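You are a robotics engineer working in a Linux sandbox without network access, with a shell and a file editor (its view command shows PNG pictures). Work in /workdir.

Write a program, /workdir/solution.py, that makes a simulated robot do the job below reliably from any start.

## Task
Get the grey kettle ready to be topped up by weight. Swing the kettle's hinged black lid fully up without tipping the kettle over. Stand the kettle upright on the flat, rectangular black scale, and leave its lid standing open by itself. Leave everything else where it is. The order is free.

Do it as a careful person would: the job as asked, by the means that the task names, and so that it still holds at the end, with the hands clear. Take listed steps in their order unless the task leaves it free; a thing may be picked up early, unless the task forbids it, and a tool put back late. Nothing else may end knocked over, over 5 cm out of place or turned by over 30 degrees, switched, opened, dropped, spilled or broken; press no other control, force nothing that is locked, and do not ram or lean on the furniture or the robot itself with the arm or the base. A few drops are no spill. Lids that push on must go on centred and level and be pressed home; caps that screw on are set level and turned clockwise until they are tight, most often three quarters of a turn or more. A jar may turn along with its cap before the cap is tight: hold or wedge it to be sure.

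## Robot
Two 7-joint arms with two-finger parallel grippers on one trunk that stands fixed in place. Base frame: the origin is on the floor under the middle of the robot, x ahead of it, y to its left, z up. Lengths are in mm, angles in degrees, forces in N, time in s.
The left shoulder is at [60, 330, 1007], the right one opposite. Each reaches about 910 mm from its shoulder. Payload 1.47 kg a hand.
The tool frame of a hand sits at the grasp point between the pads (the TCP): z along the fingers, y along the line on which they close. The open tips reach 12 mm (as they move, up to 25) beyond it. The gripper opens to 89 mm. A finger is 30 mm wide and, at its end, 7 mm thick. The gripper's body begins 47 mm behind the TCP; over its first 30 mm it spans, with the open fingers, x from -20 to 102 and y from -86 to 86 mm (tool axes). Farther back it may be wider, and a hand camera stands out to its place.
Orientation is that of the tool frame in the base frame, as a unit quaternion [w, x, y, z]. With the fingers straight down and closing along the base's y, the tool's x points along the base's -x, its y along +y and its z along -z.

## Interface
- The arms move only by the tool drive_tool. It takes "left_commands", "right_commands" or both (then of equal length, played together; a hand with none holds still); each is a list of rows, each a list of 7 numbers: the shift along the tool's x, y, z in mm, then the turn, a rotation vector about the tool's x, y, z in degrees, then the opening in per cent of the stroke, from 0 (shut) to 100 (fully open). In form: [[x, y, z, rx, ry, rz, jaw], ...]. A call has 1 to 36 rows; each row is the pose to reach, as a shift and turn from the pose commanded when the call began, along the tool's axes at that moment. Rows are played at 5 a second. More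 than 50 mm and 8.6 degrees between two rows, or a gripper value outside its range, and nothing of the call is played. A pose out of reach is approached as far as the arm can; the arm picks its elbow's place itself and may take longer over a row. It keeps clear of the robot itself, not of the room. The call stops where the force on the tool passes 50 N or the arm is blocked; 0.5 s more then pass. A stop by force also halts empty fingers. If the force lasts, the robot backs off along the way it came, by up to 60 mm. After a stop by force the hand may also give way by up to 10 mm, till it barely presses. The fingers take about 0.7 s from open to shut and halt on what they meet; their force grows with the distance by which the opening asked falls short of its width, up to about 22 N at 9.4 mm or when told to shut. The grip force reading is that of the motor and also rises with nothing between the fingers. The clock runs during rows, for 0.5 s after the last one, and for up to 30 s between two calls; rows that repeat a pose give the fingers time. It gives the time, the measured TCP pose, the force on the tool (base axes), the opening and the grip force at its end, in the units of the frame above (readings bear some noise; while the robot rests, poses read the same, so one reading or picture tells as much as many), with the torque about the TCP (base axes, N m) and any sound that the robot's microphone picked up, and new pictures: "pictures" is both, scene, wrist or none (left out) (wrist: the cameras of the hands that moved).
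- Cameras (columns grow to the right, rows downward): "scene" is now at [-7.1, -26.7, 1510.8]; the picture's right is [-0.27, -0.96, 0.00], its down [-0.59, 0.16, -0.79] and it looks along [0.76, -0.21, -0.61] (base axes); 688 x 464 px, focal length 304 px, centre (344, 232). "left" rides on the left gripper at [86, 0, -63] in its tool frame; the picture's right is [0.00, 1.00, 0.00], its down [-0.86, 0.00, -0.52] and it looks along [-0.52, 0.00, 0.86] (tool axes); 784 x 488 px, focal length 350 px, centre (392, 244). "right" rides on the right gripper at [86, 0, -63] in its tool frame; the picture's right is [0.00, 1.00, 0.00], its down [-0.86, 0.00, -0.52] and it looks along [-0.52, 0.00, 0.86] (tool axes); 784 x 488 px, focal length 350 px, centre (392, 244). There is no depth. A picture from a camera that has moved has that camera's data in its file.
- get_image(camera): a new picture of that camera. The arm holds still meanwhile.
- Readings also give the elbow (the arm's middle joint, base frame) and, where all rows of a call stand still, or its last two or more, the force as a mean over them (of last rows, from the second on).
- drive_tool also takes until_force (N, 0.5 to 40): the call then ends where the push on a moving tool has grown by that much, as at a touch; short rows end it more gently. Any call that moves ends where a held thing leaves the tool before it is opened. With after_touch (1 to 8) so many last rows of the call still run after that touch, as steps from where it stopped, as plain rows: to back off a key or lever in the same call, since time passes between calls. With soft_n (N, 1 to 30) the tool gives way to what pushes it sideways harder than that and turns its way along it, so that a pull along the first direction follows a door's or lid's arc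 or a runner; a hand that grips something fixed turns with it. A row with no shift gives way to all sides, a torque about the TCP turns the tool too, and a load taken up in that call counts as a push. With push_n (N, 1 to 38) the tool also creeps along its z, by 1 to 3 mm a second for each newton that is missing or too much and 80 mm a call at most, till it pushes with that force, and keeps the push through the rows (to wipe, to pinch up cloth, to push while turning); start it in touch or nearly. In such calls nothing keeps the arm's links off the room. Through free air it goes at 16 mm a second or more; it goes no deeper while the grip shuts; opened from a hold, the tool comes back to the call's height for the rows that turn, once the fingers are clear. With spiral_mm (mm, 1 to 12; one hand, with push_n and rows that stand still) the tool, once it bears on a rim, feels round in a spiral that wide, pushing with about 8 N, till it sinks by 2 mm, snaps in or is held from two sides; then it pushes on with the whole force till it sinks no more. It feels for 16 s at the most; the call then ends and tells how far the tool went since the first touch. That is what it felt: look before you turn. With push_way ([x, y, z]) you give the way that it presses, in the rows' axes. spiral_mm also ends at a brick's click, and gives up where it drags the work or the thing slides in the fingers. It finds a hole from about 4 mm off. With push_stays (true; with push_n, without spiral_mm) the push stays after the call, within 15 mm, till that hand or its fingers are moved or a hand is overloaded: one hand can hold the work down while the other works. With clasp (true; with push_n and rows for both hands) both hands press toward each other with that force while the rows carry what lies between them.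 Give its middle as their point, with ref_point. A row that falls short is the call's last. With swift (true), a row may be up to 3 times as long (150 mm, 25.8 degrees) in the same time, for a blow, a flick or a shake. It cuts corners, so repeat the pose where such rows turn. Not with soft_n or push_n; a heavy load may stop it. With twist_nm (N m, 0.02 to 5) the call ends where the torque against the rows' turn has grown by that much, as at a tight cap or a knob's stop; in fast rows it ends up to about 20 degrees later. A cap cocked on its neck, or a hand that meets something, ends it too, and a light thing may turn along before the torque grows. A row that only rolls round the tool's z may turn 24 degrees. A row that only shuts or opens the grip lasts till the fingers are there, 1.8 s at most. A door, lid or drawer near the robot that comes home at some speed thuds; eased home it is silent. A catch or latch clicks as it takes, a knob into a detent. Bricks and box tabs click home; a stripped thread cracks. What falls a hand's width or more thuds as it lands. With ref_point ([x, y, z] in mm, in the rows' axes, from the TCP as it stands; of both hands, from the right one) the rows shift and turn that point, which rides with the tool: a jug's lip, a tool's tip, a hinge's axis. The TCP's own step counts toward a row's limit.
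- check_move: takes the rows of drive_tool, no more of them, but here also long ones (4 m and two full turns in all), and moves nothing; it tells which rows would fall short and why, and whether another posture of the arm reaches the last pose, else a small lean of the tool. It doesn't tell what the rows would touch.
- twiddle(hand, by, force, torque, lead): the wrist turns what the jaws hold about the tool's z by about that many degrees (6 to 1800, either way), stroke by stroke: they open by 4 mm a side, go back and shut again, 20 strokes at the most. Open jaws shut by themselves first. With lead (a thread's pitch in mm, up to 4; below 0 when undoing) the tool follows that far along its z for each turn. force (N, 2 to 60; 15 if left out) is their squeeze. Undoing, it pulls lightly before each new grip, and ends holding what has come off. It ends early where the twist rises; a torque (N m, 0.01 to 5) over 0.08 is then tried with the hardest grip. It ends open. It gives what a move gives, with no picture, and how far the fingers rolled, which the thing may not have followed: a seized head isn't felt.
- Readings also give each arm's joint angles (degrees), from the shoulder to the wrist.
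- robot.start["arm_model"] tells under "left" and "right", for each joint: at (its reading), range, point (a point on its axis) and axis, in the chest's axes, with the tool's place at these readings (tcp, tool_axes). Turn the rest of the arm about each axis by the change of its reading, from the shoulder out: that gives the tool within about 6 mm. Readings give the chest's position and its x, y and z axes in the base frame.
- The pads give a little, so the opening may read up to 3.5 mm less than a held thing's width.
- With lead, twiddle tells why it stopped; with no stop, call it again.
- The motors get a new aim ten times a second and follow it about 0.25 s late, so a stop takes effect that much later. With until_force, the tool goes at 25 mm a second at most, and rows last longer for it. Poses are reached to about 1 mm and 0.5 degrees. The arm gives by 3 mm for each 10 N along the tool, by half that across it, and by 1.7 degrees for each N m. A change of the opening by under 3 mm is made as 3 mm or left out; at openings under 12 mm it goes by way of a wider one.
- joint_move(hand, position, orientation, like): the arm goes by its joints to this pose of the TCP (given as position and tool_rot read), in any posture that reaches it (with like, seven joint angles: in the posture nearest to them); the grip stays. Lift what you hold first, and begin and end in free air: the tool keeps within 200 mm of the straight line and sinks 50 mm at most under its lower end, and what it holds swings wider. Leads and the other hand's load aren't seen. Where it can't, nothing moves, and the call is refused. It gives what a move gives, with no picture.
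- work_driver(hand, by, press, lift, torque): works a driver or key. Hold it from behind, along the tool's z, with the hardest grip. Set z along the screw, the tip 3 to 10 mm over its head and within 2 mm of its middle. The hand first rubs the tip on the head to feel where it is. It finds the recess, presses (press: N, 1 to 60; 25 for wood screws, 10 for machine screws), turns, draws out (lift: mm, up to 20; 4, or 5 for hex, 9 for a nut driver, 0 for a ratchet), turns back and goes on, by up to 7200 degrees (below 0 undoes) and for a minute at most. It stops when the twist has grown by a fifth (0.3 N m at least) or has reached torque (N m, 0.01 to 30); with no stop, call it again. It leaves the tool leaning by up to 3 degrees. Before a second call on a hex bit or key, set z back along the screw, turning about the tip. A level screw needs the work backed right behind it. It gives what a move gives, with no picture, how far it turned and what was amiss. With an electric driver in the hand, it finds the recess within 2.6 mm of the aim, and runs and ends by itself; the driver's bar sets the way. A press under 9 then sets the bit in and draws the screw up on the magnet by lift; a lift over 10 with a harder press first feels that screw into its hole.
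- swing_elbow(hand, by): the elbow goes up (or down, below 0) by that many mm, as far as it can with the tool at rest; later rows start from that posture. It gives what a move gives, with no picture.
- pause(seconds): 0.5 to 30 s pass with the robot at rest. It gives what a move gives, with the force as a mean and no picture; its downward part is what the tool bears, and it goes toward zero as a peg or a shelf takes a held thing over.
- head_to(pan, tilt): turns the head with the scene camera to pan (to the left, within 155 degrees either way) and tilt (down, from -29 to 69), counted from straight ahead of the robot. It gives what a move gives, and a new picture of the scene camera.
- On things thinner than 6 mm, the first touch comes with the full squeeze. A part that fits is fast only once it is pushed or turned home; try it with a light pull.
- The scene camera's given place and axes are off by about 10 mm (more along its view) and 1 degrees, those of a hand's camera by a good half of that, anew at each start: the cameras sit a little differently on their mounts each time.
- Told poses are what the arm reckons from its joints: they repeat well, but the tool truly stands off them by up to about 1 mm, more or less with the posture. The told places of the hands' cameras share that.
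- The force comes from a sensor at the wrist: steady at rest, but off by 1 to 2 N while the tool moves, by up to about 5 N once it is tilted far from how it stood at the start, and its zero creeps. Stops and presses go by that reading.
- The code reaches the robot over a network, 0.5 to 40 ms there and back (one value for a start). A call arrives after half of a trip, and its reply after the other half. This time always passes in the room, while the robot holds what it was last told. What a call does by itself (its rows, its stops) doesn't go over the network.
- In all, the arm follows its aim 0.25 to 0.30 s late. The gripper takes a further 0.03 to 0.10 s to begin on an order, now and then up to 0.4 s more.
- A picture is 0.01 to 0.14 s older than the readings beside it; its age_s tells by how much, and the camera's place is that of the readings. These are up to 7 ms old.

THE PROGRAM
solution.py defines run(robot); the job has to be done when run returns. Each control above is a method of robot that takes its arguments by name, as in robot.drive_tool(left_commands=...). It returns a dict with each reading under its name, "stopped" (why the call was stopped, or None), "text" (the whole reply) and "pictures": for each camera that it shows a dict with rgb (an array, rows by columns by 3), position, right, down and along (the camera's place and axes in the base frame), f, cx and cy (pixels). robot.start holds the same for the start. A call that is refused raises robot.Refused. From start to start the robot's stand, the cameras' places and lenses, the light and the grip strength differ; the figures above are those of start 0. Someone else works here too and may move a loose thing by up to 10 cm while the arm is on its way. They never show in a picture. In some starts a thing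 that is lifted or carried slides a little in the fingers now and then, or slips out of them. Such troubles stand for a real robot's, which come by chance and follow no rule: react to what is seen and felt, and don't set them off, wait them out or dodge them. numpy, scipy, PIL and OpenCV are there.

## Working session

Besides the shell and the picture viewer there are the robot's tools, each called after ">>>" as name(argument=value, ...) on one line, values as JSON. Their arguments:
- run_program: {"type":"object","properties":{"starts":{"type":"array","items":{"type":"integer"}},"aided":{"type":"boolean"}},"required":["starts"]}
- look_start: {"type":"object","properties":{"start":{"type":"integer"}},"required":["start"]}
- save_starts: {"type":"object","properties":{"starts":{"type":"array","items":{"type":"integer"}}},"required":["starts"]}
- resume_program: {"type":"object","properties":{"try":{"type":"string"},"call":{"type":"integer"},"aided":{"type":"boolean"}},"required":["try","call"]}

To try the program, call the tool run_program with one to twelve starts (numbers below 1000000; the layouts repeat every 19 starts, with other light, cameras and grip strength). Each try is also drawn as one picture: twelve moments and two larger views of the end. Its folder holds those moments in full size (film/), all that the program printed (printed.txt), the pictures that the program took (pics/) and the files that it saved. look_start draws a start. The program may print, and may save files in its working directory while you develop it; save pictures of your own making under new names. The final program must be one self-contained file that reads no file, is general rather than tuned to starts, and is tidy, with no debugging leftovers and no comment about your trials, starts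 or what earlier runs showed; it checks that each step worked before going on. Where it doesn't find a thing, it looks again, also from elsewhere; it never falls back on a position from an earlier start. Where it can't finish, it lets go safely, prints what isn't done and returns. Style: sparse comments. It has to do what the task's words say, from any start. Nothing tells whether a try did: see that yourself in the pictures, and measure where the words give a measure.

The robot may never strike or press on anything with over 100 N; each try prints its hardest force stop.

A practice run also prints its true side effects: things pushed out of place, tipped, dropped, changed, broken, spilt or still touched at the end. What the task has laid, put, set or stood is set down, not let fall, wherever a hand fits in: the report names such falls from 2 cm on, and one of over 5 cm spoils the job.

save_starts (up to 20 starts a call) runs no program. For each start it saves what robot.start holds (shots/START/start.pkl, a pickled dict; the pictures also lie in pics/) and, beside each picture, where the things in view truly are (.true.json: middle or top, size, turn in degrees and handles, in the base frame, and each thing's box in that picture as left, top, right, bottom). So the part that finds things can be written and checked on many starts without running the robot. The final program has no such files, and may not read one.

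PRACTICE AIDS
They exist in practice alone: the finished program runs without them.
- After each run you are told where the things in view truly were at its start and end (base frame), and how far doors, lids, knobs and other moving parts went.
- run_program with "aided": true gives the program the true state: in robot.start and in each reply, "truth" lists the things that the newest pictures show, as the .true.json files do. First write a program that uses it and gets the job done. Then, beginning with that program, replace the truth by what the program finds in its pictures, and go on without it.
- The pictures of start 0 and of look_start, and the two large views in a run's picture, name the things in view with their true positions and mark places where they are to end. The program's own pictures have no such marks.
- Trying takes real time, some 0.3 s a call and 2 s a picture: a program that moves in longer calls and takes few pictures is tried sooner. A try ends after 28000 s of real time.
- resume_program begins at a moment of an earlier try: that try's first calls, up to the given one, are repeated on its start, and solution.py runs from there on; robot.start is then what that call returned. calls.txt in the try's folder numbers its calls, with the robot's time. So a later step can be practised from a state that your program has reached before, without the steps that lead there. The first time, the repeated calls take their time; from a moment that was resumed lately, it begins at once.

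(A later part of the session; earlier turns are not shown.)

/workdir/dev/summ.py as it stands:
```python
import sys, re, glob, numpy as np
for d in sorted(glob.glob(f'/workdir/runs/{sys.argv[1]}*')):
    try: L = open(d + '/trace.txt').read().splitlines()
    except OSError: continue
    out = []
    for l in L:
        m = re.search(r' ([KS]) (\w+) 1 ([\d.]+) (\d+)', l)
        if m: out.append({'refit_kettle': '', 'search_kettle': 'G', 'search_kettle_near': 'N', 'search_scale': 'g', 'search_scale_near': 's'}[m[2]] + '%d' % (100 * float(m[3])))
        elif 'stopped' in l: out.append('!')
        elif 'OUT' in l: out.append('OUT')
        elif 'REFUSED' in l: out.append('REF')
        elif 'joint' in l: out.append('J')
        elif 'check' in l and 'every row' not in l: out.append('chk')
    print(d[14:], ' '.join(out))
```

```bash
cd /workdir; cat dev/vis.py; cat dev/dbg.py
```

```text
"""Opens the kettle's lid and stands the kettle on the scale.

The left hand holds the kettle down by its spout while the right hand swings the lid up by its
knob; the left hand then carries the kettle by its handle. Things are found by fitting the outlines
of shape models to the pictures of the hand cameras. Lengths are in mm, angles in degrees.
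"""
from collections import namedtuple
from copy import copy

import cv2
import numpy as np
from scipy.spatial import ConvexHull
from scipy.spatial.transform import Rotation

X, Y, Z = np.eye(3)


# ---------------------------------------------------------------- geometry

def turn(vector):
    return Rotation.from_rotvec(vector, degrees=True).as_matrix()


def turn_between(old, new):
    return Rotation.from_matrix(new @ old.T).as_rotvec(degrees=True)


def pointing(z, x):
    z = np.divide(z, np.linalg.norm(z))
    y = np.cross(z, x)
    y /= np.linalg.norm(y)
    return np.column_stack([np.cross(y, z), y, z])


def grid(x, y, z):
    return np.array(np.meshgrid(x, y, z), float).reshape(3, -1).T


def span(half, step):
    return np.arange(-half, half + step / 2, step)


class Pose(namedtuple('Pose', 'at axes lid', defaults=[0.])):
    def __matmul__(self, other):
        if isinstance(other, Pose):
            return Pose(self @ other.at, self.axes @ other.axes, other.lid)
        return self.at + np.asarray(other, float) @ self.axes.T

    def inverse(self):
        return Pose(-self.at @ self.axes, self.axes.T)

    def shifted(self, by):
        return self._replace(at=self.at + by)

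    def turned(self, by, about=None):
        about = self.at if about is None else about
        rotation = turn(by)
        return Pose(about + rotation @ (self.at - about), rotation @ self.axes, self.lid)

    def upright(self):
        return self._replace(axes=pointing(Z, self.axes[:, 0]))

    def tilt(self):
        return np.degrees(np.arccos(min(1., self.axes[2, 2])))

    def gap(self, other):
        return np.linalg.norm(other.at - self.at), np.linalg.norm(turn_between(self.axes, other.axes))

    def near(self, other, distance, angle):
        return np.less(self.gap(other), (distance, angle)).all()


ORIGIN = Pose(np.zeros(3), np.eye(3))


# ---------------------------------------------------------------- shape models

class Part:
    """A convex piece of a thing. Its outline counts only where black meets a lighter tone."""

    def __init__(self, points, black=True, hinged=False):
        hull = ConvexHull(points)
        self.points = points[hull.vertices]
        self.planes = np.unique(hull.equations.round(4), axis=0).astype('f4')
        self.black, self.hinged = black, hinged

    def place(self, pose):
        return pose @ ORIGIN.turned(pose.lid * Y, HINGE) if self.hinged else pose

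    def depth(self, place, eye, rays):
        normals = self.planes[:, :3]
        outside = normals @ (place.inverse() @ eye).astype('f4') + self.planes[:, 3]
        rate = (rays @ place.axes).astype('f4') @ normals.T
        crossing = -outside / np.where(rate == 0, np.float32(1e-9), rate)
        enter = np.where(rate < 0, crossing, 0).max(1)
        leave = np.where(rate < 0, np.inf, crossing).min(1)
        return np.where(enter < leave, enter, np.inf)


def lathe(profile, sides=36):
    angle = np.linspace(0, 2 * np.pi, sides, endpoint=False)
    return np.vstack([np.column_stack([r * np.cos(angle), r * np.sin(angle), np.full(sides, z)])
                      for r, z in profile])


def tube(path, radius):
    path = np.insert(np.array(path, float), 1, 0, axis=1)
    ways = np.diff(path, axis=0)
    ways /= np.linalg.norm(ways, axis=1, keepdims=True)
    ways = np.vstack([ways[0], ways[1:] + ways[:-1], ways[-1]])
    rings = [Pose(at, pointing(way, Y)) @ lathe([(radius, 0)], 16) for at, way in zip(path, ways)]
    return [Part(np.vstack(pair)) for pair in zip(rings, rings[1:])]


# Kettle axes: the origin under the middle of its foot, x toward the handle, z up.
HINGE = np.array([62., 0., 198.6])
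KNOB = np.array([-12.7, 0., 0.])
LID_OPEN = 82.
FOOT = lathe([(78, 0)])
POT = [Part(lathe([(78.3, 16), (78.3, 28), (59.8, 196)]), black=False),
       Part(lathe([(77.3, 0), (78, 16)])),
       Part(lathe([(56, 195), (56, 196.4)]))]
KETTLE = POT + [
    Part(np.vstack([grid(-52, [-24.5, 24.5], [195, 196.4]), grid(-74.3, [-5.8, 5.8], [195, 196.4])])),
    Part(lathe([(56, 193.7), (59.4, 197.6), (57.7, 201), (30, 207.1), (8, 210)]).clip([-41.3, -99, 0]), hinged=True),
    Part(lathe([(11.5, 217.7), (11.8, 223.3), (10, 225.4), (4, 226)], 16) + KNOB, hinged=True),
    Part(lathe([(5.7, 208), (5.7, 218)], 12) + KNOB, hinged=True),
    Part(lathe([(3.2, -14.6), (3.2, 14.6)], 12) @ turn(90 * X) + HINGE),
    Part(grid([97, 125.8], [-12.6, 12.6], [20, 22.8]) @ turn(60 * Z)),
    *tube([(60, 177.2), (95.7, 180.4), (106.3, 177.8), (116.9, 168.9), (121.9, 157.7), (126.7, 70.5),
           (123, 58.7), (116.8, 50.4), (107.8, 44.7), (71, 34.3)], 11.4)]

# Scale axes: the origin under its middle, y away from the display, z up.
PAN = np.array([0., 18., 18.])
PLATE = (85, 110)
SCALE = [Part(np.vstack([lathe([(19, 14), (19, 18)], 16) + corner for corner in grid([-66, 66], [-91, 91], 0)])),
         Part(grid([-30, 30], [-97.5, -72.5], [17, 18.3]), black=False)]

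CAMERA = Pose(np.array([85.9, .85, -62.5]), pointing([-.5169, 0, .8561], Y))


def tip_reach(width):
    return np.sqrt(55 ** 2 - (width / 2 - 8.9) ** 2) - 30


def fingers(width):
    """Pad, plate and back of both fingers, in tool axes."""
    parts = []
    for side in (-1, 1):
        for half, layer, front, chamfer in ((14.5, (0, 1.6), -.7, 1.6), (17, (1.6, 6.2), -.4, 2.9),
                                            (9.3, (6.2, 12.9), -12.4, 0)):
            y = side * (width / 2 + np.array(layer))
            points = np.vstack([grid([-half, half], y, [-36, front - chamfer]),
                                grid([chamfer - half, half - chamfer], y, front)])
            parts.append(Part(points + tip_reach(width) * Z))
    return parts


def hand_blocks(width):
    """Blocks that enclose a hand, in tool axes; the first four are its fingers."""
    blocks, tip, y = [], tip_reach(width), width / 2
    for side in (-1, 1):
        blocks += [np.vstack([grid([-19, 19], side * (y + np.array([-2, 9])), tip + 3),
                              grid([-19, 19], side * (y + np.array([-2, 17])), [tip - 12, tip - 45])]),
                   np.vstack([grid([-20, 22], side * (y + np.array([-2, 24])), tip - 34),
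                              grid([-20, 22], [0, side * 80], -60)])]
    return blocks + [grid([-45, 45], [-65, 65], [-55, -300]), grid([0, 108], [-20, 20], [-42, -110])]


# ---------------------------------------------------------------- pictures

class Shot:
    def __init__(self, picture, camera):
        self.picture, self.camera = picture, camera
        self.focal = picture['f']
        self.centre = np.array([picture['cx'], picture['cy']]) - .5
        self.grey = cv2.GaussianBlur(picture['rgb'].astype('f4').mean(2), (0, 0), .8)
        level = np.percentile(self.grey[::4, ::4], 60)
        self.tone = np.log(self.grey.clip(.25 * level, level) / level)
        self.tone[[0, -1]] = self.tone[:, [0, -1]] = np.nan
        self.backdrop = []

    def local(self, points):
        return (points - self.camera.at) @ self.camera.axes

    def zoom(self, point):
        return self.focal / max(self.local(point)[2], 100)

    def project(self, points):
        local = self.local(points)
        return self.centre + self.focal * local[..., :2] / np.maximum(local[..., 2:], 1)

    def without(self, blocks):
        """A copy that is blind where these convex blocks show."""
        shot = copy(self)
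        shot.tone = self.tone.copy()
        for block in blocks:
            block = block[self.local(block)[:, 2] > 15]
            if len(block) > 2:
                cv2.fillConvexPoly(shot.tone, cv2.convexHull(self.project(block).astype('i4')), np.nan)
        return shot

    def against(self, parts, pose):
        """A copy that reckons with these parts standing in the background."""
        shot = copy(self)
        shot.backdrop = [(part, part.place(pose)) for part in parts]
        return shot

    def tone_at(self, pixels):
        return cv2.remap(self.tone, pixels.astype('f4'), None, cv2.INTER_NEAREST, borderMode=cv2.BORDER_REPLICATE)

    def outline(self, parts, pose, spacing):
        """Points where black should border on light, their normals in the picture, and if they are on the lid."""
        placed = [(part, part.place(pose)) for part in parts]
        rows = [np.empty((0, 6))]
        for index, (part, place) in enumerate(placed):
            points = place @ part.points
            if self.local(points)[:, 2].min() < 20:
                continue
            ring = cv2.convexHull(self.project(points).astype('f4'), returnPoints=False)[:, 0]
            points = points[np.append(ring, ring[0])]
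            sides = np.diff(self.project(points), axis=0)
            lengths = np.linalg.norm(sides, axis=1)
            ends = lengths.cumsum()
            marks = np.arange(spacing / 2, ends[-1], max(spacing, ends[-1] / 300))
            k = np.searchsorted(ends, marks)
            back = ((ends[k] - marks) / lengths[k])[:, None]
            rows.append(np.column_stack([back * points[k] + (1 - back) * points[k + 1],
                                         sides[k, ::-1] * [1, -1] / lengths[k, None], np.full(len(k), index)]))
        points, normals, owner = np.hsplit(np.vstack(rows), [3, 5])
        owner = owner[:, 0].astype(int)
        probes = np.vstack([self.project(points) + offset * normals for offset in (-.5, .7, 3)])
        rays = np.column_stack([(probes - self.centre) / self.focal, np.ones(len(probes))]) @ self.camera.axes.T
        depths = [part.depth(place, self.camera.at, rays) for part, place in placed + self.backdrop]
        hit = np.argmin(depths + [np.full(len(rays), 1e9)], axis=0).reshape(3, -1)
        black = np.array([part.black for part, _ in placed + self.backdrop] + [False])[hit]
        keep = (hit[0] == owner) & (black[1] != black[0]) & (black[2] != black[0])
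        normals[~black[0]] *= -1
        return points[keep], normals[keep], np.array([part.hinged for part in parts])[owner[keep]]

    def edges(self, pixels, normals, reach):
        """How far along each normal the best step from black to light lies, and whether there is one."""
        steps = span(reach + 3, 1)
        line = (pixels[:, None] + steps[:, None] * normals[:, None]).astype('f4')
        grey = cv2.remap(self.grey, line, None, cv2.INTER_LINEAR, borderMode=cv2.BORDER_REPLICATE)
        tone = self.tone_at(line)
        slope = grey[:, 2:] - grey[:, :-2]
        before, here, after = slope[:, 1:-3], slope[:, 2:-2], slope[:, 3:-1]
        contrast = np.nan_to_num(tone[:, 6:] - tone[:, :-6]) * ((here >= before) & (here >= after))
        merit = contrast.clip(0, .5) * np.sqrt(here.clip(0)) * np.exp(-.7 * (steps[3:-3] / reach) ** 2)
        best = np.arange(len(line)), merit.argmax(1)
        bend = np.minimum(before[best] - 2 * here[best] + after[best], -1e-6)
        return steps[3:-3][best[1]] + (.5 * (before[best] - after[best]) / bend).clip(-.5, .5), contrast[best] > .2


# ---------------------------------------------------------------- finding things

Match = namedtuple('Match', 'pose share count')
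NO_MATCH = Match(None, 0., 0)

# How far a fit may stray from its seed: shift, turn and lid angle.
LOOSE = [30, 30, 30, 8, 8, 15, .5]
FLAT = [30, 30, 2, .05, .05, 15, 1]


def merit(match):
    return match.share * match.count


def scan(shot, parts, seeds, shifts, margin):
    """The best shift of each seed pose, best first, by the contrast across the outline."""
    ranked = []
    for seed in seeds:
        zoom = shot.zoom(seed.at)
        points, normals, _ = shot.outline(parts, seed, 10 * zoom)
        pixels, across = shot.project(points + shifts[:, None]), margin * zoom * normals
        score = np.zeros(len(shifts))
        if len(points):
            contrast = shot.tone_at(pixels + across) - shot.tone_at(pixels - across)
            score = np.nan_to_num(contrast).clip(-.5, .5).mean(1)
        ranked.append((score.max(), seed.shifted(shifts[score.argmax()])))
    return [pose for _, pose in sorted(ranked, key=lambda entry: -entry[0])]


def fit(shot, parts, pose, slack, reaches=(14, 10, 7, 5, 3, 3)):
    """Pulls the outline onto the picture's edges, and tells what share of it lies on them then."""
    first, stiffness = pose, np.array(slack, float) ** -2
    for reach in reaches:
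        points, normals, hinged = shot.outline(parts, pose, max(5, reach))
        if len(points) < 10:
            return NO_MATCH
        pixels = shot.project(points)
        visible = np.isfinite(shot.tone_at(pixels[:, None] + np.array([[-3], [3]]) * normals[:, None])).all(1)
        misses, found = shot.edges(pixels, normals, reach)
        slant = ((pixels - shot.centre) * normals).sum(1) / shot.focal
        pull = np.column_stack([normals, -slant]) @ shot.camera.axes.T * shot.focal / shot.local(points)[:, 2:]
        swing = hinged * (np.cross(points - pose @ HINGE, pull) @ pose.axes[:, 1])
        rows = np.column_stack([pull, np.radians(np.cross(points - pose.at, pull)), np.radians(swing)])
        rows, misses, step = rows[visible & found], misses[visible & found], np.zeros(7)
        strayed = np.r_[pose.at - first.at, turn_between(first.axes, pose.axes), pose.lid - first.lid]
        for _ in range(4):
            weighted = rows.T * .2 / (1 + (3 * (misses - rows @ step) / reach) ** 2)
            step = np.linalg.solve(weighted @ rows + np.diag(stiffness), weighted @ misses - stiffness * strayed)
        pose = Pose(pose.at + step[:3], turn(step[3:6]) @ pose.axes, np.clip(pose.lid + step[6], 0, LID_OPEN))
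    count = int((abs(misses - rows @ step) < 1.8).sum())
    return Match(pose, count / max(visible.sum(), 30), count)


def best_fit(shot, parts, seeds, slack, **options):
    return max((fit(shot, parts, seed, slack, **options) for seed in seeds), key=merit)


def fit_camera(picture, width):
    """Where a hand's camera truly sits in the tool frame, from how the fingers show in its picture."""
    shot = Shot(picture, CAMERA._replace(at=np.zeros(3)))
    shot.tone[int(shot.project(np.array([10, 0, tip_reach(width) - 29]) - CAMERA.at)[1]):] = np.nan
    parts = [Part(part.points - CAMERA.at) for part in fingers(width)]
    seeds = [ORIGIN.shifted(z * Z) for z in span(15, 6)]
    seeds = scan(shot, parts, seeds, grid(span(20, 2), span(16, 1), span(2, 2)), 1.3)
    match = best_fit(shot, parts, seeds, [20, 20, 20, .6, .6, .6, 1])
    return match._replace(pose=match.pose and match.pose.inverse().shifted(CAMERA.at) @ shot.camera)


def blocks_of(parts, pose):
    return [part.place(pose) @ part.points for part in parts]


def spun(pose, half, step):
    return [pose.turned(angle * Z) for angle in np.arange(-half, half + 1 - step * (half == 180), step)]


def places_ahead(height):
    return [Pose(at, turn(-90 * Z)) for at in grid(np.arange(420, 900, 140), span(490, 140), height)]


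def places_around(pose):
    return [pose.shifted(by) for by in grid([-70, 70], [-70, 70], 0)]


def scan_kettle(shot, seeds, shifts, margin):
    """The two best poses with the lid shut and the two best with it open."""
    return [pose for lid in (0, LID_OPEN)
            for pose in scan(shot, KETTLE, [seed._replace(lid=lid) for seed in seeds], shifts, margin)[:2]]


def refit_kettle(shot, seeds):
    """The kettle close to one of these poses; the first is the likeliest."""
    seeds = seeds[:1] + scan_kettle(shot, seeds, grid(span(20, 5), span(20, 5), span(15, 5)), 5)
    rough = best_fit(shot, KETTLE, seeds, LOOSE, reaches=(30, 20, 14, 10, 7, 5))
    return fit(shot, KETTLE, rough.pose, LOOSE, reaches=(7, 5, 3, 3)) if rough.pose else rough


def search_kettle_near(shot, pose):
    seeds = [seed for place in places_around(pose.upright()) for seed in spun(place, 36, 12)]
    return refit_kettle(shot, [pose] + scan_kettle(shot, seeds, grid(span(70, 7), span(70, 7), span(15, 15)), 6))


def search_kettle(shot, places):
    """First the round pot alone, then the whole kettle in every direction."""
    pots = scan(shot, POT, places, grid(span(70, 10), span(70, 10), span(60, 20)), 7)[:3]
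    seeds = [seed for pot in pots for seed in spun(pot, 180, 20)]
    return refit_kettle(shot, scan_kettle(shot, seeds, grid(span(30, 6), span(30, 6), span(30, 10)), 6))


def search_scale_near(shot, pose):
    seeds = [seed for place in places_around(pose) for seed in spun(place, 36, 12)]
    return best_fit(shot, SCALE, [pose] + scan(shot, SCALE, seeds, grid(span(70, 7), span(70, 7), 0), 6)[:5], FLAT)


def search_scale(shot, places):
    seeds = [seed for place in places for seed in spun(place, 90, 15)]
    return best_fit(shot, SCALE, scan(shot, SCALE, seeds, grid(span(70, 10), span(70, 10), 0), 8)[:6], FLAT)


def believed(matches, known, least):
    """The best credible pose, if any. A weaker match is enough where it confirms what was known."""
    def credible(match):
        if match.count < least:
            return False
        confirms = known and match.pose.near(known, 10, 4) and abs(match.pose.lid - known.lid) < 10
        return match.share > (.55 if confirms else .7)

    return max(filter(credible, matches), key=merit, default=NO_MATCH).pose


# ---- development only
import pickle, time, sys
np.set_printoptions(precision=1, suppress=True, linewidth=170)
LOG, T, LINES = [], {}, []
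def note(*a): LINES.append(' '.join(str(x) for x in a))
def true_kettle():
    k, l = T['kettle'], T['kettle lid']; ax = np.array(l['axis']) / np.linalg.norm(l['axis'])
    a = (np.arctan2(-ax[0], ax[1]) + np.radians(k['yaw'])) / 2
    u = np.array([np.cos(a), np.sin(a), 0])
    o = (np.array(l['pivot']) - 58.3 * u + np.array(k['centre']) - 28.2 * u) / 2 - 3.3 * u; o[2] = k['foot_top_z'][0]
    return Pose(o, np.column_stack([u, np.cross(Z, u), Z]), l['now'])
class Spy:
    def __init__(s, robot): s.r = robot; s.start = robot.start; s.Refused = robot.Refused; s.n = 0; s.t = 0
    def __getattr__(s, name):
        def call(**kw):
            s.n += 1
            try: r = getattr(s.r, name)(**kw)
            except s.Refused as e: note(s.n, 'REFUSED', name, str(e)[:200]); raise
            t = r.get('truth')
            if t: T.update({x['name']: x for x in (t.get('things', t) if isinstance(t, dict) else t)})
            s.t = r.get('time_s', s.t)
            if name in ('drive_tool', 'joint_move'):
                side = kw.get('hand') or [k for k in kw if k.endswith('commands')][0][:-9]
                note(s.n, name[:5], side, 't', s.t, np.array(r[side + '_position']), 'J', np.round(r[side + '_joint angles']).astype(int), 'F', np.array(r[side + '_wrist_force']), 'w', r[side + '_width'], r['stopped'] or '', 'OUT' if 'out of reach' in r['text'] else '', r.get('sound') or '')
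            elif name == 'pause': note(s.n, 'pause', np.array(r['left_wrist_force']))
            elif name == 'check_move': note(s.n, 'check', r['text'][:150].replace('\n', ' '))
            return r
        return call
def wrap(name, kind):
    f = globals()[name]
    def g(shot, *a, **k):
        t = time.process_time(); m = f(shot, *a, **k)
        if name == 'refit_kettle' and sys._getframe(1).f_code.co_name.startswith('search_kettle'): return m
        s = ''
        if m.pose is not None:
            s = f'{m.pose.at} tilt {m.pose.tilt():.1f} lid {m.pose.lid:.1f}'
            if kind == 'K' and 'kettle' in T:
                K = true_kettle(); s += f" err {m.pose.at - K.at} top {m.pose @ [0, 0, 200] - K @ [0, 0, 200]} {turn_between(K.axes, m.pose.axes)} low {lowest(m.pose):.0f} true tilt {T['kettle']['tilt']} low {K.at[2]:.0f} lid {K.lid}"
            if kind == 'S' and 'kitchen scale pan' in T: s += f" err {m.pose @ PAN - T['kitchen scale pan']['top']} true {T['kitchen scale pan']['top'][:2]}"
        note('     ', kind, name, 1, round(m.share, 2), m.count, s, round(time.process_time() - t, 1))
        return m
    globals()[name] = g
for _n, _k in (('refit_kettle', 'K'), ('search_kettle', 'K'), ('search_kettle_near', 'K'), ('search_scale', 'S'), ('search_scale_near', 'S')): wrap(_n, _k)
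_shoot = Job.shoot
def shoot(self, hand):
    m = hand.mount; s = _shoot(self, hand)
    if m is not hand.mount: note('      mount', hand.side, hand.mount.pose.at - CAMERA.at, turn_between(CAMERA.axes, hand.mount.pose.axes), round(hand.mount.share, 2), hand.mount.count)
    LOG.append(dict(n=self.robot.n, side=hand.side, jpg=cv2.imencode('.png', s.picture['rgb'])[1], pic={k: v for k, v in s.picture.items() if k != 'rgb'}, camera=tuple(s.camera), mask=np.packbits(np.isnan(s.tone)), T=dict(T), kettle=self.kettle and tuple(self.kettle), scale=self.scale and tuple(self.scale)))
    return s
Job.shoot = shoot
_run = run
def run(robot):
    spy = Spy(robot)
    try: globals().get('prelude', lambda r: None)(spy); _run(spy)
    finally:
        open('trace.txt', 'w').write('\n'.join(LINES) + '\n'); pickle.dump(LOG, open('log.pkl', 'wb')); print('calls', spy.n, 't', spy.t)
```

```bash
cd /workdir; export OMP_NUM_THREADS=1 OPENBLAS_NUM_THREADS=1; ls runs | tail -30; python3 dev/summ.py 016; cat dev/tr.py; ls runs/016_start24; cat runs/016_start24/printed.txt
```

```text
008_start1
009_start0
009_start13
009_start8
010_start0
011_start0
011_start1
011_start2
011_start3
012_start0
012_start1
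012_start12
012_start4
012_start9
013_start1
014_start0
014_start12
014_start21
014_start22
014_start24
014_start25
014_start26
014_start27
014_start29
014_start4
015_start24
016_start22
016_start24
016_start26
016_start29
016_start22 G92 G91 g100 g100 96 97 91 91 89 ! 92 88 N78 N88 s70 s98 J 90 87 82 85 80 s97 91 s100 89 s100 91 s99 91 s96 90 s100 ! N93 N97 s96 s94
016_start24 G82 G92 g100 g91 97 94 95 93 ! 95 80 N85 N90 s100 s90 J 87 85 88 40 N87 N91 s80 s87 87 84 85 80 77 s100 80 s100 81 s100 83 s100 90 s99 83 s97 80 s100 ! N95 N93 s97 s80
016_start26 G91 G94 g99 g93 97 94 94 92 ! 96 79 N85 N91 s100 s91 J 88 88 86 82 82 s99 88 s100 85 s100 86 s100 88 s99 87 s97 86 s100 ! N95 N98 s98 s84
016_start29 G91 G93 g100 g98 97 92 92 18 N41 N83 s70 s98 97 88 89 88 ! 88 73 N85 N91 s100 s100 J 91 91 90 86 80 s100 87 s100 87 s100 88 s100 87 s99 89 s100 86 s100 ! N94 N98 s98 s74
import sys, re
L = open(f'/workdir/runs/{sys.argv[1]}/trace.txt').read().splitlines(); a, b = int(sys.argv[2]), int(sys.argv[3]); n = 0
for l in L:
    m = re.match(r'(\d+) ', l)
    if m: n = int(m[1])
    if a <= n <= b:
        l = re.sub(r' +', ' ', l).replace('[ ', '[').replace(' ]', ']').replace('refit_kettle ', '').replace('drive ', '').replace('the force on the tool changed by as much as was asked', 'touch')
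        l = re.sub(r'; the commanded pose.*', '', l)
        if len(sys.argv) < 5: l = re.sub(r'J \[.*?\] ', '', l); l = re.sub(r'top \[.*?\] ', '', l)
        print(l[:230])
calls.txt
film
film.png
log.pkl
pics
printed.txt
solution.py
trace.txt
Setback: the kettle is not as it was.
Done: the kettle stands on the scale with its lid up.
calls 94 t 145.2
```

```bash
cd /workdir; export OMP_NUM_THREADS=1 OPENBLAS_NUM_THREADS=1; python3 dev/tr.py 016_start24 0 200 | cut -c1-230
```

```text
 mount left [1.9 0.5 -3.7] [-0.1 -0. -0.3] 0.88 105
 mount right [-3.6 -4.2 2.8] [-0.2 0. 0.2] 0.7 83
 K search_kettle 1 0.82 83 [599.2 -94.8 775.] tilt 0.5 lid 82.0 err [-4. -2.1 2.] [-0. -0.5 -0.1] low 774 true tilt 0 low 773 lid -0.0 2.5
 K search_kettle 1 0.92 133 [605.3 -93.1 771.9] tilt 0.1 lid 0.0 err [2. -0.4 -1.1] [-0.1 -0.1 0.4] low 772 true tilt 0 low 773 lid -0.0 2.4
 S search_scale 1 1.0 88 [623.2 122.6 770.7] tilt 0.0 lid 0.0 err [-0.9 -3.3 -2.3] true [642.0, 124.0] 0.6
 S search_scale 1 0.91 68 [626.1 124.9 771.4] tilt 0.0 lid 0.0 err [2. -1. -1.6] true [642.0, 124.0] 0.6
3 left t 9.5 [554.6 112.8 1101.3] F [-0.2 -0.3 0.1] w 0.0 
4 right t 11.8 [494.6 -92.3 1152.1] F [-0.2 0. 0.3] w 48.9 
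 mount right [-4. -4.3 2.8] [-0.2 0.1 0.2] 1.0 99
 K 1 0.97 171 [604.7 -93.6 773.4] tilt 0.3 lid 0.0 err [1.5 -0.9 0.4] [-0.2 -0.3 0.3] low 773 true tilt 0 low 773 lid -0.0 0.6
6 check every row is in reach
7 right t 14.2 [566.5 -76.9 1074.7] F [0.1 0.1 0.4] w 48.9 
 K 1 0.94 224 [603.7 -93.3 773.2] tilt 0.3 lid 0.1 err [0.5 -0.6 0.2] [-0.2 -0.2 0.3] low 773 true tilt 0 low 773 lid -0.0 0.8
9 left t 16.6 [591.2 39.2 1022.3] F [-0.2 -0.2 0.1] w 0.0 
 K 1 0.95 225 [604.1 -93.4 773.2] tilt 0.3 lid 0.1 err [0.9 -0.7 0.2] [-0.2 -0.3 0.3] low 773 true tilt 0 low 773 lid -0.0 0.8
11 left t 18.5 [605.5 -12.3 1001.4] F [0. -0.2 0.4] w 0.0 
 K 1 0.93 210 [603.9 -92.9 773.] tilt 0.3 lid 0.1 err [0.7 -0.2 0.] [-0.1 -0.2 0.4] low 773 true tilt 0 low 773 lid -0.0 0.7
13 pause [-0.2 -0.3 0.5]
14 left t 22.6 [605.1 -12. 985.5] F [0.2 -0.3 0.8] w 0.0 stopped in row 8 (left hand): touch
15 left t 24.1 [605. -11.8 985.3] F [-1.1 0.9 13.8] w 0.0 
16 pause [-1.1 1.1 13.8]
 K 1 0.95 212 [604. -93.8 773.] tilt 0.4 lid 0.3 err [0.7 -1.1 -0.] [-0.3 -0.3 0.5] low 772 true tilt 0 low 773 lid -0.0 0.7
18 right t 29.4 [600.6 -79.9 1013.6] F [-0.1 0.3 0.3] w 48.9 
 K 1 0.8 240 [604.6 -93.5 772.7] tilt 0.7 lid 0.3 err [1.4 -0.8 -0.3] [-0.4 -0.5 0.2] low 772 true tilt 0 low 773 lid -0.0 0.8
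20 right t 31.6 [600.1 -79.5 1014.3] F [1. 1.6 0.2] w 24.0 
21 right t 37.1 [589.9 -184.7 1051.7] F [0.6 -0.6 4.4] w 24.0 
22 right t 38.3 [589.6 -184.8 1051.3] F [0.3 -0.6 1.8] w 48.9 
23 right t 39.4 [560.2 -225.1 1056.7] F [0.5 -0.8 1.8] w 48.9 
24 right t 41.1 [560.2 -225.1 1173.3] F [0.2 -0.5 2.] w 48.9 
25 left t 42.0 [605.9 -11.8 991.4] F [-0.3 0. 0.7] w 0.0 
26 left t 43.3 [591.7 39.5 1022.6] F [0. -0.3 0.9] w 0.0 
27 left t 44.9 [554.2 113.2 1101.4] F [0. -0.5 0.3] w 0.0 
28 right t 48.2 [454.4 -393.7 1221.9] F [0. -0.6 1.4] w 88.8 
 K search_kettle_near 1 0.85 204 [604.1 -96. 773.4] tilt 0.5 lid 82.0 err [1.8 -2.3 0.4] [-0.2 -0.4 -0.7] low 773 true tilt 0 low 773 lid 82.0 1.9
 K search_kettle_near 1 0.9 116 [598.5 -91.2 767.3] tilt 0.7 lid 82.0 err [-3.8 2.5 -5.7] [-0.1 0.7 0.6] low 766 true tilt 0 low 773 lid 82.0 1.8
 S search_scale_near 1 1.0 36 [629. 124.4 770.7] tilt 0.0 lid 0.0 err [4.9 -1.4 -2.3] true [642.0, 124.0] 0.2
 S search_scale_near 1 0.9 52 [619.6 124.6 770.5] tilt 0.0 lid 0.0 err [-4.5 -1.3 -2.5] true [642.0, 124.0] 0.1
31 right t 53.1 [455. -396.1 1223.3] F [0.2 -0.7 1.3] w 88.8 
32 left t 55.1 [555.1 112.1 1252.6] F [0. -0.1 0.4] w 53.1 
33 joint left t 58.1 [433.3 -97.4 1251.9] F [0.3 -0.2 0.2] w 53.1 
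34 left t 59.5 [432.6 -97.8 1163.8] F [0. -0.1 0.4] w 53.1 
 K 1 0.87 232 [605.1 -93.5 773.3] tilt 0.4 lid 81.8 err [2.7 0.2 0.3] [0.3 -0.3 -0.6] low 773 true tilt 0 low 773 lid 82.0 0.5
36 check every row is in reach
37 left t 61.7 [423.9 -136.8 1061.6] F [0.2 -0.3 0.1] w 53.1 
 K 1 0.85 263 [605.4 -93.1 774.1] tilt 0.6 lid 82.0 err [3.1 0.6 1.1] [0.4 -0.5 -0.6] low 773 true tilt 0 low 773 lid 82.0 0.4
39 left t 63.6 [455. -164.3 982.2] F [-0.2 -0.1 0.3] w 53.1 
 K 1 0.88 310 [604.4 -92.8 774.] tilt 0.5 lid 82.0 err [2. 0.9 1.] [0.5 -0.2 -0.4] low 773 true tilt 0 low 773 lid 82.0 0.6
41 left t 68.3 [532.4 -178.8 961.] F [-0.1 -0.5 0.4] w 53.1 
 K 1 0.4 152 [653.2 -107.1 773.7] tilt 9.3 lid 82.0 err [-43.2 -4.5 0.7] [-0.8 9.2 -0.4] low 761 true tilt 0 low 773 lid 81.8 0.5
43 left t 70.3 [454.8 -164.5 983.] F [-0.2 -0.4 0.1] w 53.1 
44 left t 71.6 [423.5 -137.3 1061.] F [-0.2 -0.2 0.3] w 53.1 
45 left t 73.1 [433.2 -96.9 1164.3] F [-0.3 -0.4 0.5] w 53.1 
 K search_kettle_near 1 0.87 193 [699.4 -102.5 773.1] tilt 0.3 lid 81.9 err [3. 0.1 0.1] [0. -0.3 -0.5] low 773 true tilt 0 low 773 lid 81.8 2.3
 K search_kettle_near 1 0.91 130 [694.2 -98.3 767.8] tilt 0.6 lid 82.0 err [-2.2 4.3 -5.2] [-0.1 0.6 0.9] low 767 true tilt 0 low 773 lid 81.8 1.9
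 S search_scale_near 1 0.8 70 [628.9 117.9 770.4] tilt 0.0 lid 0.0 err [4.8 -8. -2.6] true [642.0, 124.0] 0.1
 S search_scale_near 1 0.87 67 [620.7 127.4 770.] tilt 0.0 lid 0.0 err [-3.4 1.6 -3.] true [642.0, 124.0] 0.1
48 right t 79.3 [549.5 -401.8 1223.1] F [0.4 -0.7 1.4] w 88.8 
49 left t 80.8 [528.6 -107.1 1163.3] F [-0.1 -0.2 0.2] w 53.1 
 K 1 0.87 229 [698.8 -101.1 772.4] tilt 0.3 lid 81.8 err [2.4 1.5 -0.6] [0.3 -0.2 -0.4] low 772 true tilt 0 low 773 lid 81.8 0.5
51 check every row is in reach
52 left t 83.1 [517.8 -146.3 1061.3] F [-0.4 -0.3 0.1] w 53.1 
 mount left [1.3 0. -3.4] [-0.2 0. -0.4] 0.99 94
 K 1 0.84 256 [699.1 -101.1 773.1] tilt 0.4 lid 82.0 err [2.8 1.5 0.1] [0.2 -0.3 -0.4] low 773 true tilt 0 low 773 lid 81.8 0.5
54 left t 85.3 [550.8 -174. 982.3] F [-0.6 -0.4 0.2] w 53.1 
 K 1 0.85 304 [698.1 -101. 773.4] tilt 0.3 lid 82.0 err [1.7 1.6 0.4] [0.3 -0.1 -0.1] low 773 true tilt 0 low 773 lid 81.8 0.5
56 left t 89.9 [627.9 -186.8 960.7] F [-0.3 -0.3 0.3] w 53.1 
 K 1 0.8 300 [697.9 -100.5 773.1] tilt 0.2 lid 82.0 err [1.5 2.1 0.1] [0.2 -0.1 0.1] low 773 true tilt 0 low 773 lid 81.8 0.6
58 left t 93.6 [688. -186.9 953.4] F [-0.2 -0.4 0.5] w 53.1 
 K 1 0.77 211 [697.5 -99.6 773.1] tilt 0.5 lid 81.8 err [1.1 3. 0.1] [0.5 -0.1 0.4] low 772 true tilt 0 low 773 lid 81.8 0.9
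60 pause [-0.3 -0.3 0.4]
61 left t 97.7 [687.4 -187. 951.9] F [-0.3 0. -3.] w 25.5 
62 right t 102.0 [472.4 115.3 1216.8] F [0.2 -0.4 0.9] w 88.8 
 S search_scale_near 1 1.0 119 [623. 126.9 768.8] tilt 0.0 lid 0.0 err [-1.1 1.2 -4.2] true [642.0, 124.0] 0.2
64 left t 104.1 [688.1 -186.2 985.5] F [0.1 -0.4 -8.7] w 25.5 
 K 1 0.8 177 [698.4 -102.5 805.6] tilt 0.6 lid 81.0 err [1.9 -0.9 2.6] [-0.6 -0.1 -0.4] low 805 true tilt 1 low 803 lid 81.9 1.2
 S search_scale_near 1 1.0 119 [623.1 126.7 768.2] tilt 0.0 lid 0.0 err [-1. 0.9 -4.8] true [642.0, 124.0] 0.2
67 left t 109.1 [638.2 -137.4 983.5] F [-0.2 -0.1 -8.7] w 26.1 
 K 1 0.81 176 [648.6 -52.3 804.4] tilt 0.1 lid 80.7 err [1.7 0.8 2.4] [-0.1 -0. -0.2] low 804 true tilt 1 low 802 lid 81.9 1.0
 S search_scale_near 1 1.0 119 [623.1 126.6 767.9] tilt 0.0 lid 0.0 err [-1. 0.9 -5.1] true [642.0, 124.0] 0.1
70 left t 113.1 [630.8 -87.9 983.9] F [-0.2 -0.3 -8.6] w 26.1 
 K 1 0.83 181 [641.5 -2.8 804.9] tilt 0.0 lid 80.5 err [1.6 0.3 1.9] [-0. -0. -0.5] low 805 true tilt 1 low 803 lid 81.9 1.1
 S search_scale_near 1 1.0 100 [623.2 126.7 767.7] tilt 0.0 lid 0.0 err [-0.9 0.9 -5.3] true [642.0, 124.0] 0.1
73 left t 117.8 [630.4 -37.8 982.6] F [-0.3 -0.1 -8.8] w 26.1 
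 K 1 0.9 198 [640.5 47.2 803.5] tilt 0.2 lid 81.1 err [2.2 0.2 1.5] [-0.2 -0. -0.8] low 803 true tilt 1 low 802 lid 81.9 1.0
 S search_scale_near 1 0.99 88 [623.2 126.5 767.5] tilt 0.0 lid 0.0 err [-0.9 0.8 -5.5] true [642.0, 124.0] 0.1
76 left t 121.8 [631.2 12.1 983.4] F [-0.2 -0.3 -8.7] w 26.1 
 K 1 0.83 194 [643.3 96.7 803.1] tilt 1.5 lid 80.7 err [-2. 0. 5.1] [-0.4 1.5 -0.2] low 801 true tilt 2 low 798 lid 81.7 0.9
 S search_scale_near 1 0.97 75 [623.2 126.7 767.1] tilt 0.0 lid 0.0 err [-0.9 1. -5.9] true [642.0, 124.0] 0.1
79 left t 124.8 [624.2 38.9 983.9] F [0.1 -0.3 -8.7] w 26.1 
 K 1 0.8 180 [638.8 123.2 803.9] tilt 0.9 lid 81.6 err [-0.5 -0.4 2.9] [-0.5 0.7 -0.1] low 803 true tilt 1 low 801 lid 81.7 1.0
 S search_scale_near 1 1.0 56 [623.1 126.7 767.] tilt 0.0 lid 0.0 err [-1. 1. -6.] true [642.0, 124.0] 0.2
82 pause [-0.1 -0.2 -8.6]
83 left t 129.7 [624.7 39.3 969.8] F [0.3 -0.3 -3.5] w 26.1 stopped in row 11 (left hand): touch
84 pause [-0.3 -1. -4.2]
85 left t 131.7 [624.9 39.9 970.] F [0.1 -0.1 -1.9] w 26.1 
86 pause [0.1 0.1 -0.7]
87 left t 135.0 [624.9 38.8 968.8] F [0. -0.4 0.1] w 53.7 
88 left t 136.5 [564.8 38. 975.2] F [-0.3 -0.2 0.2] w 53.7 
89 right t 140.8 [550.5 -402.1 1222.2] F [0.1 -0.7 1.3] w 88.8 
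90 left t 142.2 [487. 52.3 996.] F [0.1 -0.4 0.1] w 53.7 
91 left t 143.7 [454.3 79.4 1077.4] F [0.3 0.1 0.2] w 53.7 
92 left t 145.2 [465.5 119.6 1178.9] F [-0.1 -0.2 0.3] w 53.7 
 K search_kettle_near 1 0.95 203 [642.5 124.5 789.8] tilt 0.0 lid 81.9 err [2.2 -0.1 -1.2] [0. -0. -0.1] low 790 true tilt 0 low 791 lid 81.8 1.7
 K search_kettle_near 1 0.93 124 [636.2 126.9 785.8] tilt 0.9 lid 81.6 err [-4. 2.3 -5.2] [-0.7 0.5 0.3] low 785 true tilt 0 low 791 lid 81.8 1.4
 S search_scale_near 1 0.97 127 [628.6 127.4 767.5] tilt 0.0 lid 0.0 err [4.5 1.5 -5.5] true [642.0, 124.0] 0.1
 S search_scale_near 1 0.8 47 [619.3 113.2 766.7] tilt 0.0 lid 0.0 err [-4.8 -12.2 -6.3] true [642.0, 124.0] 0.1
```

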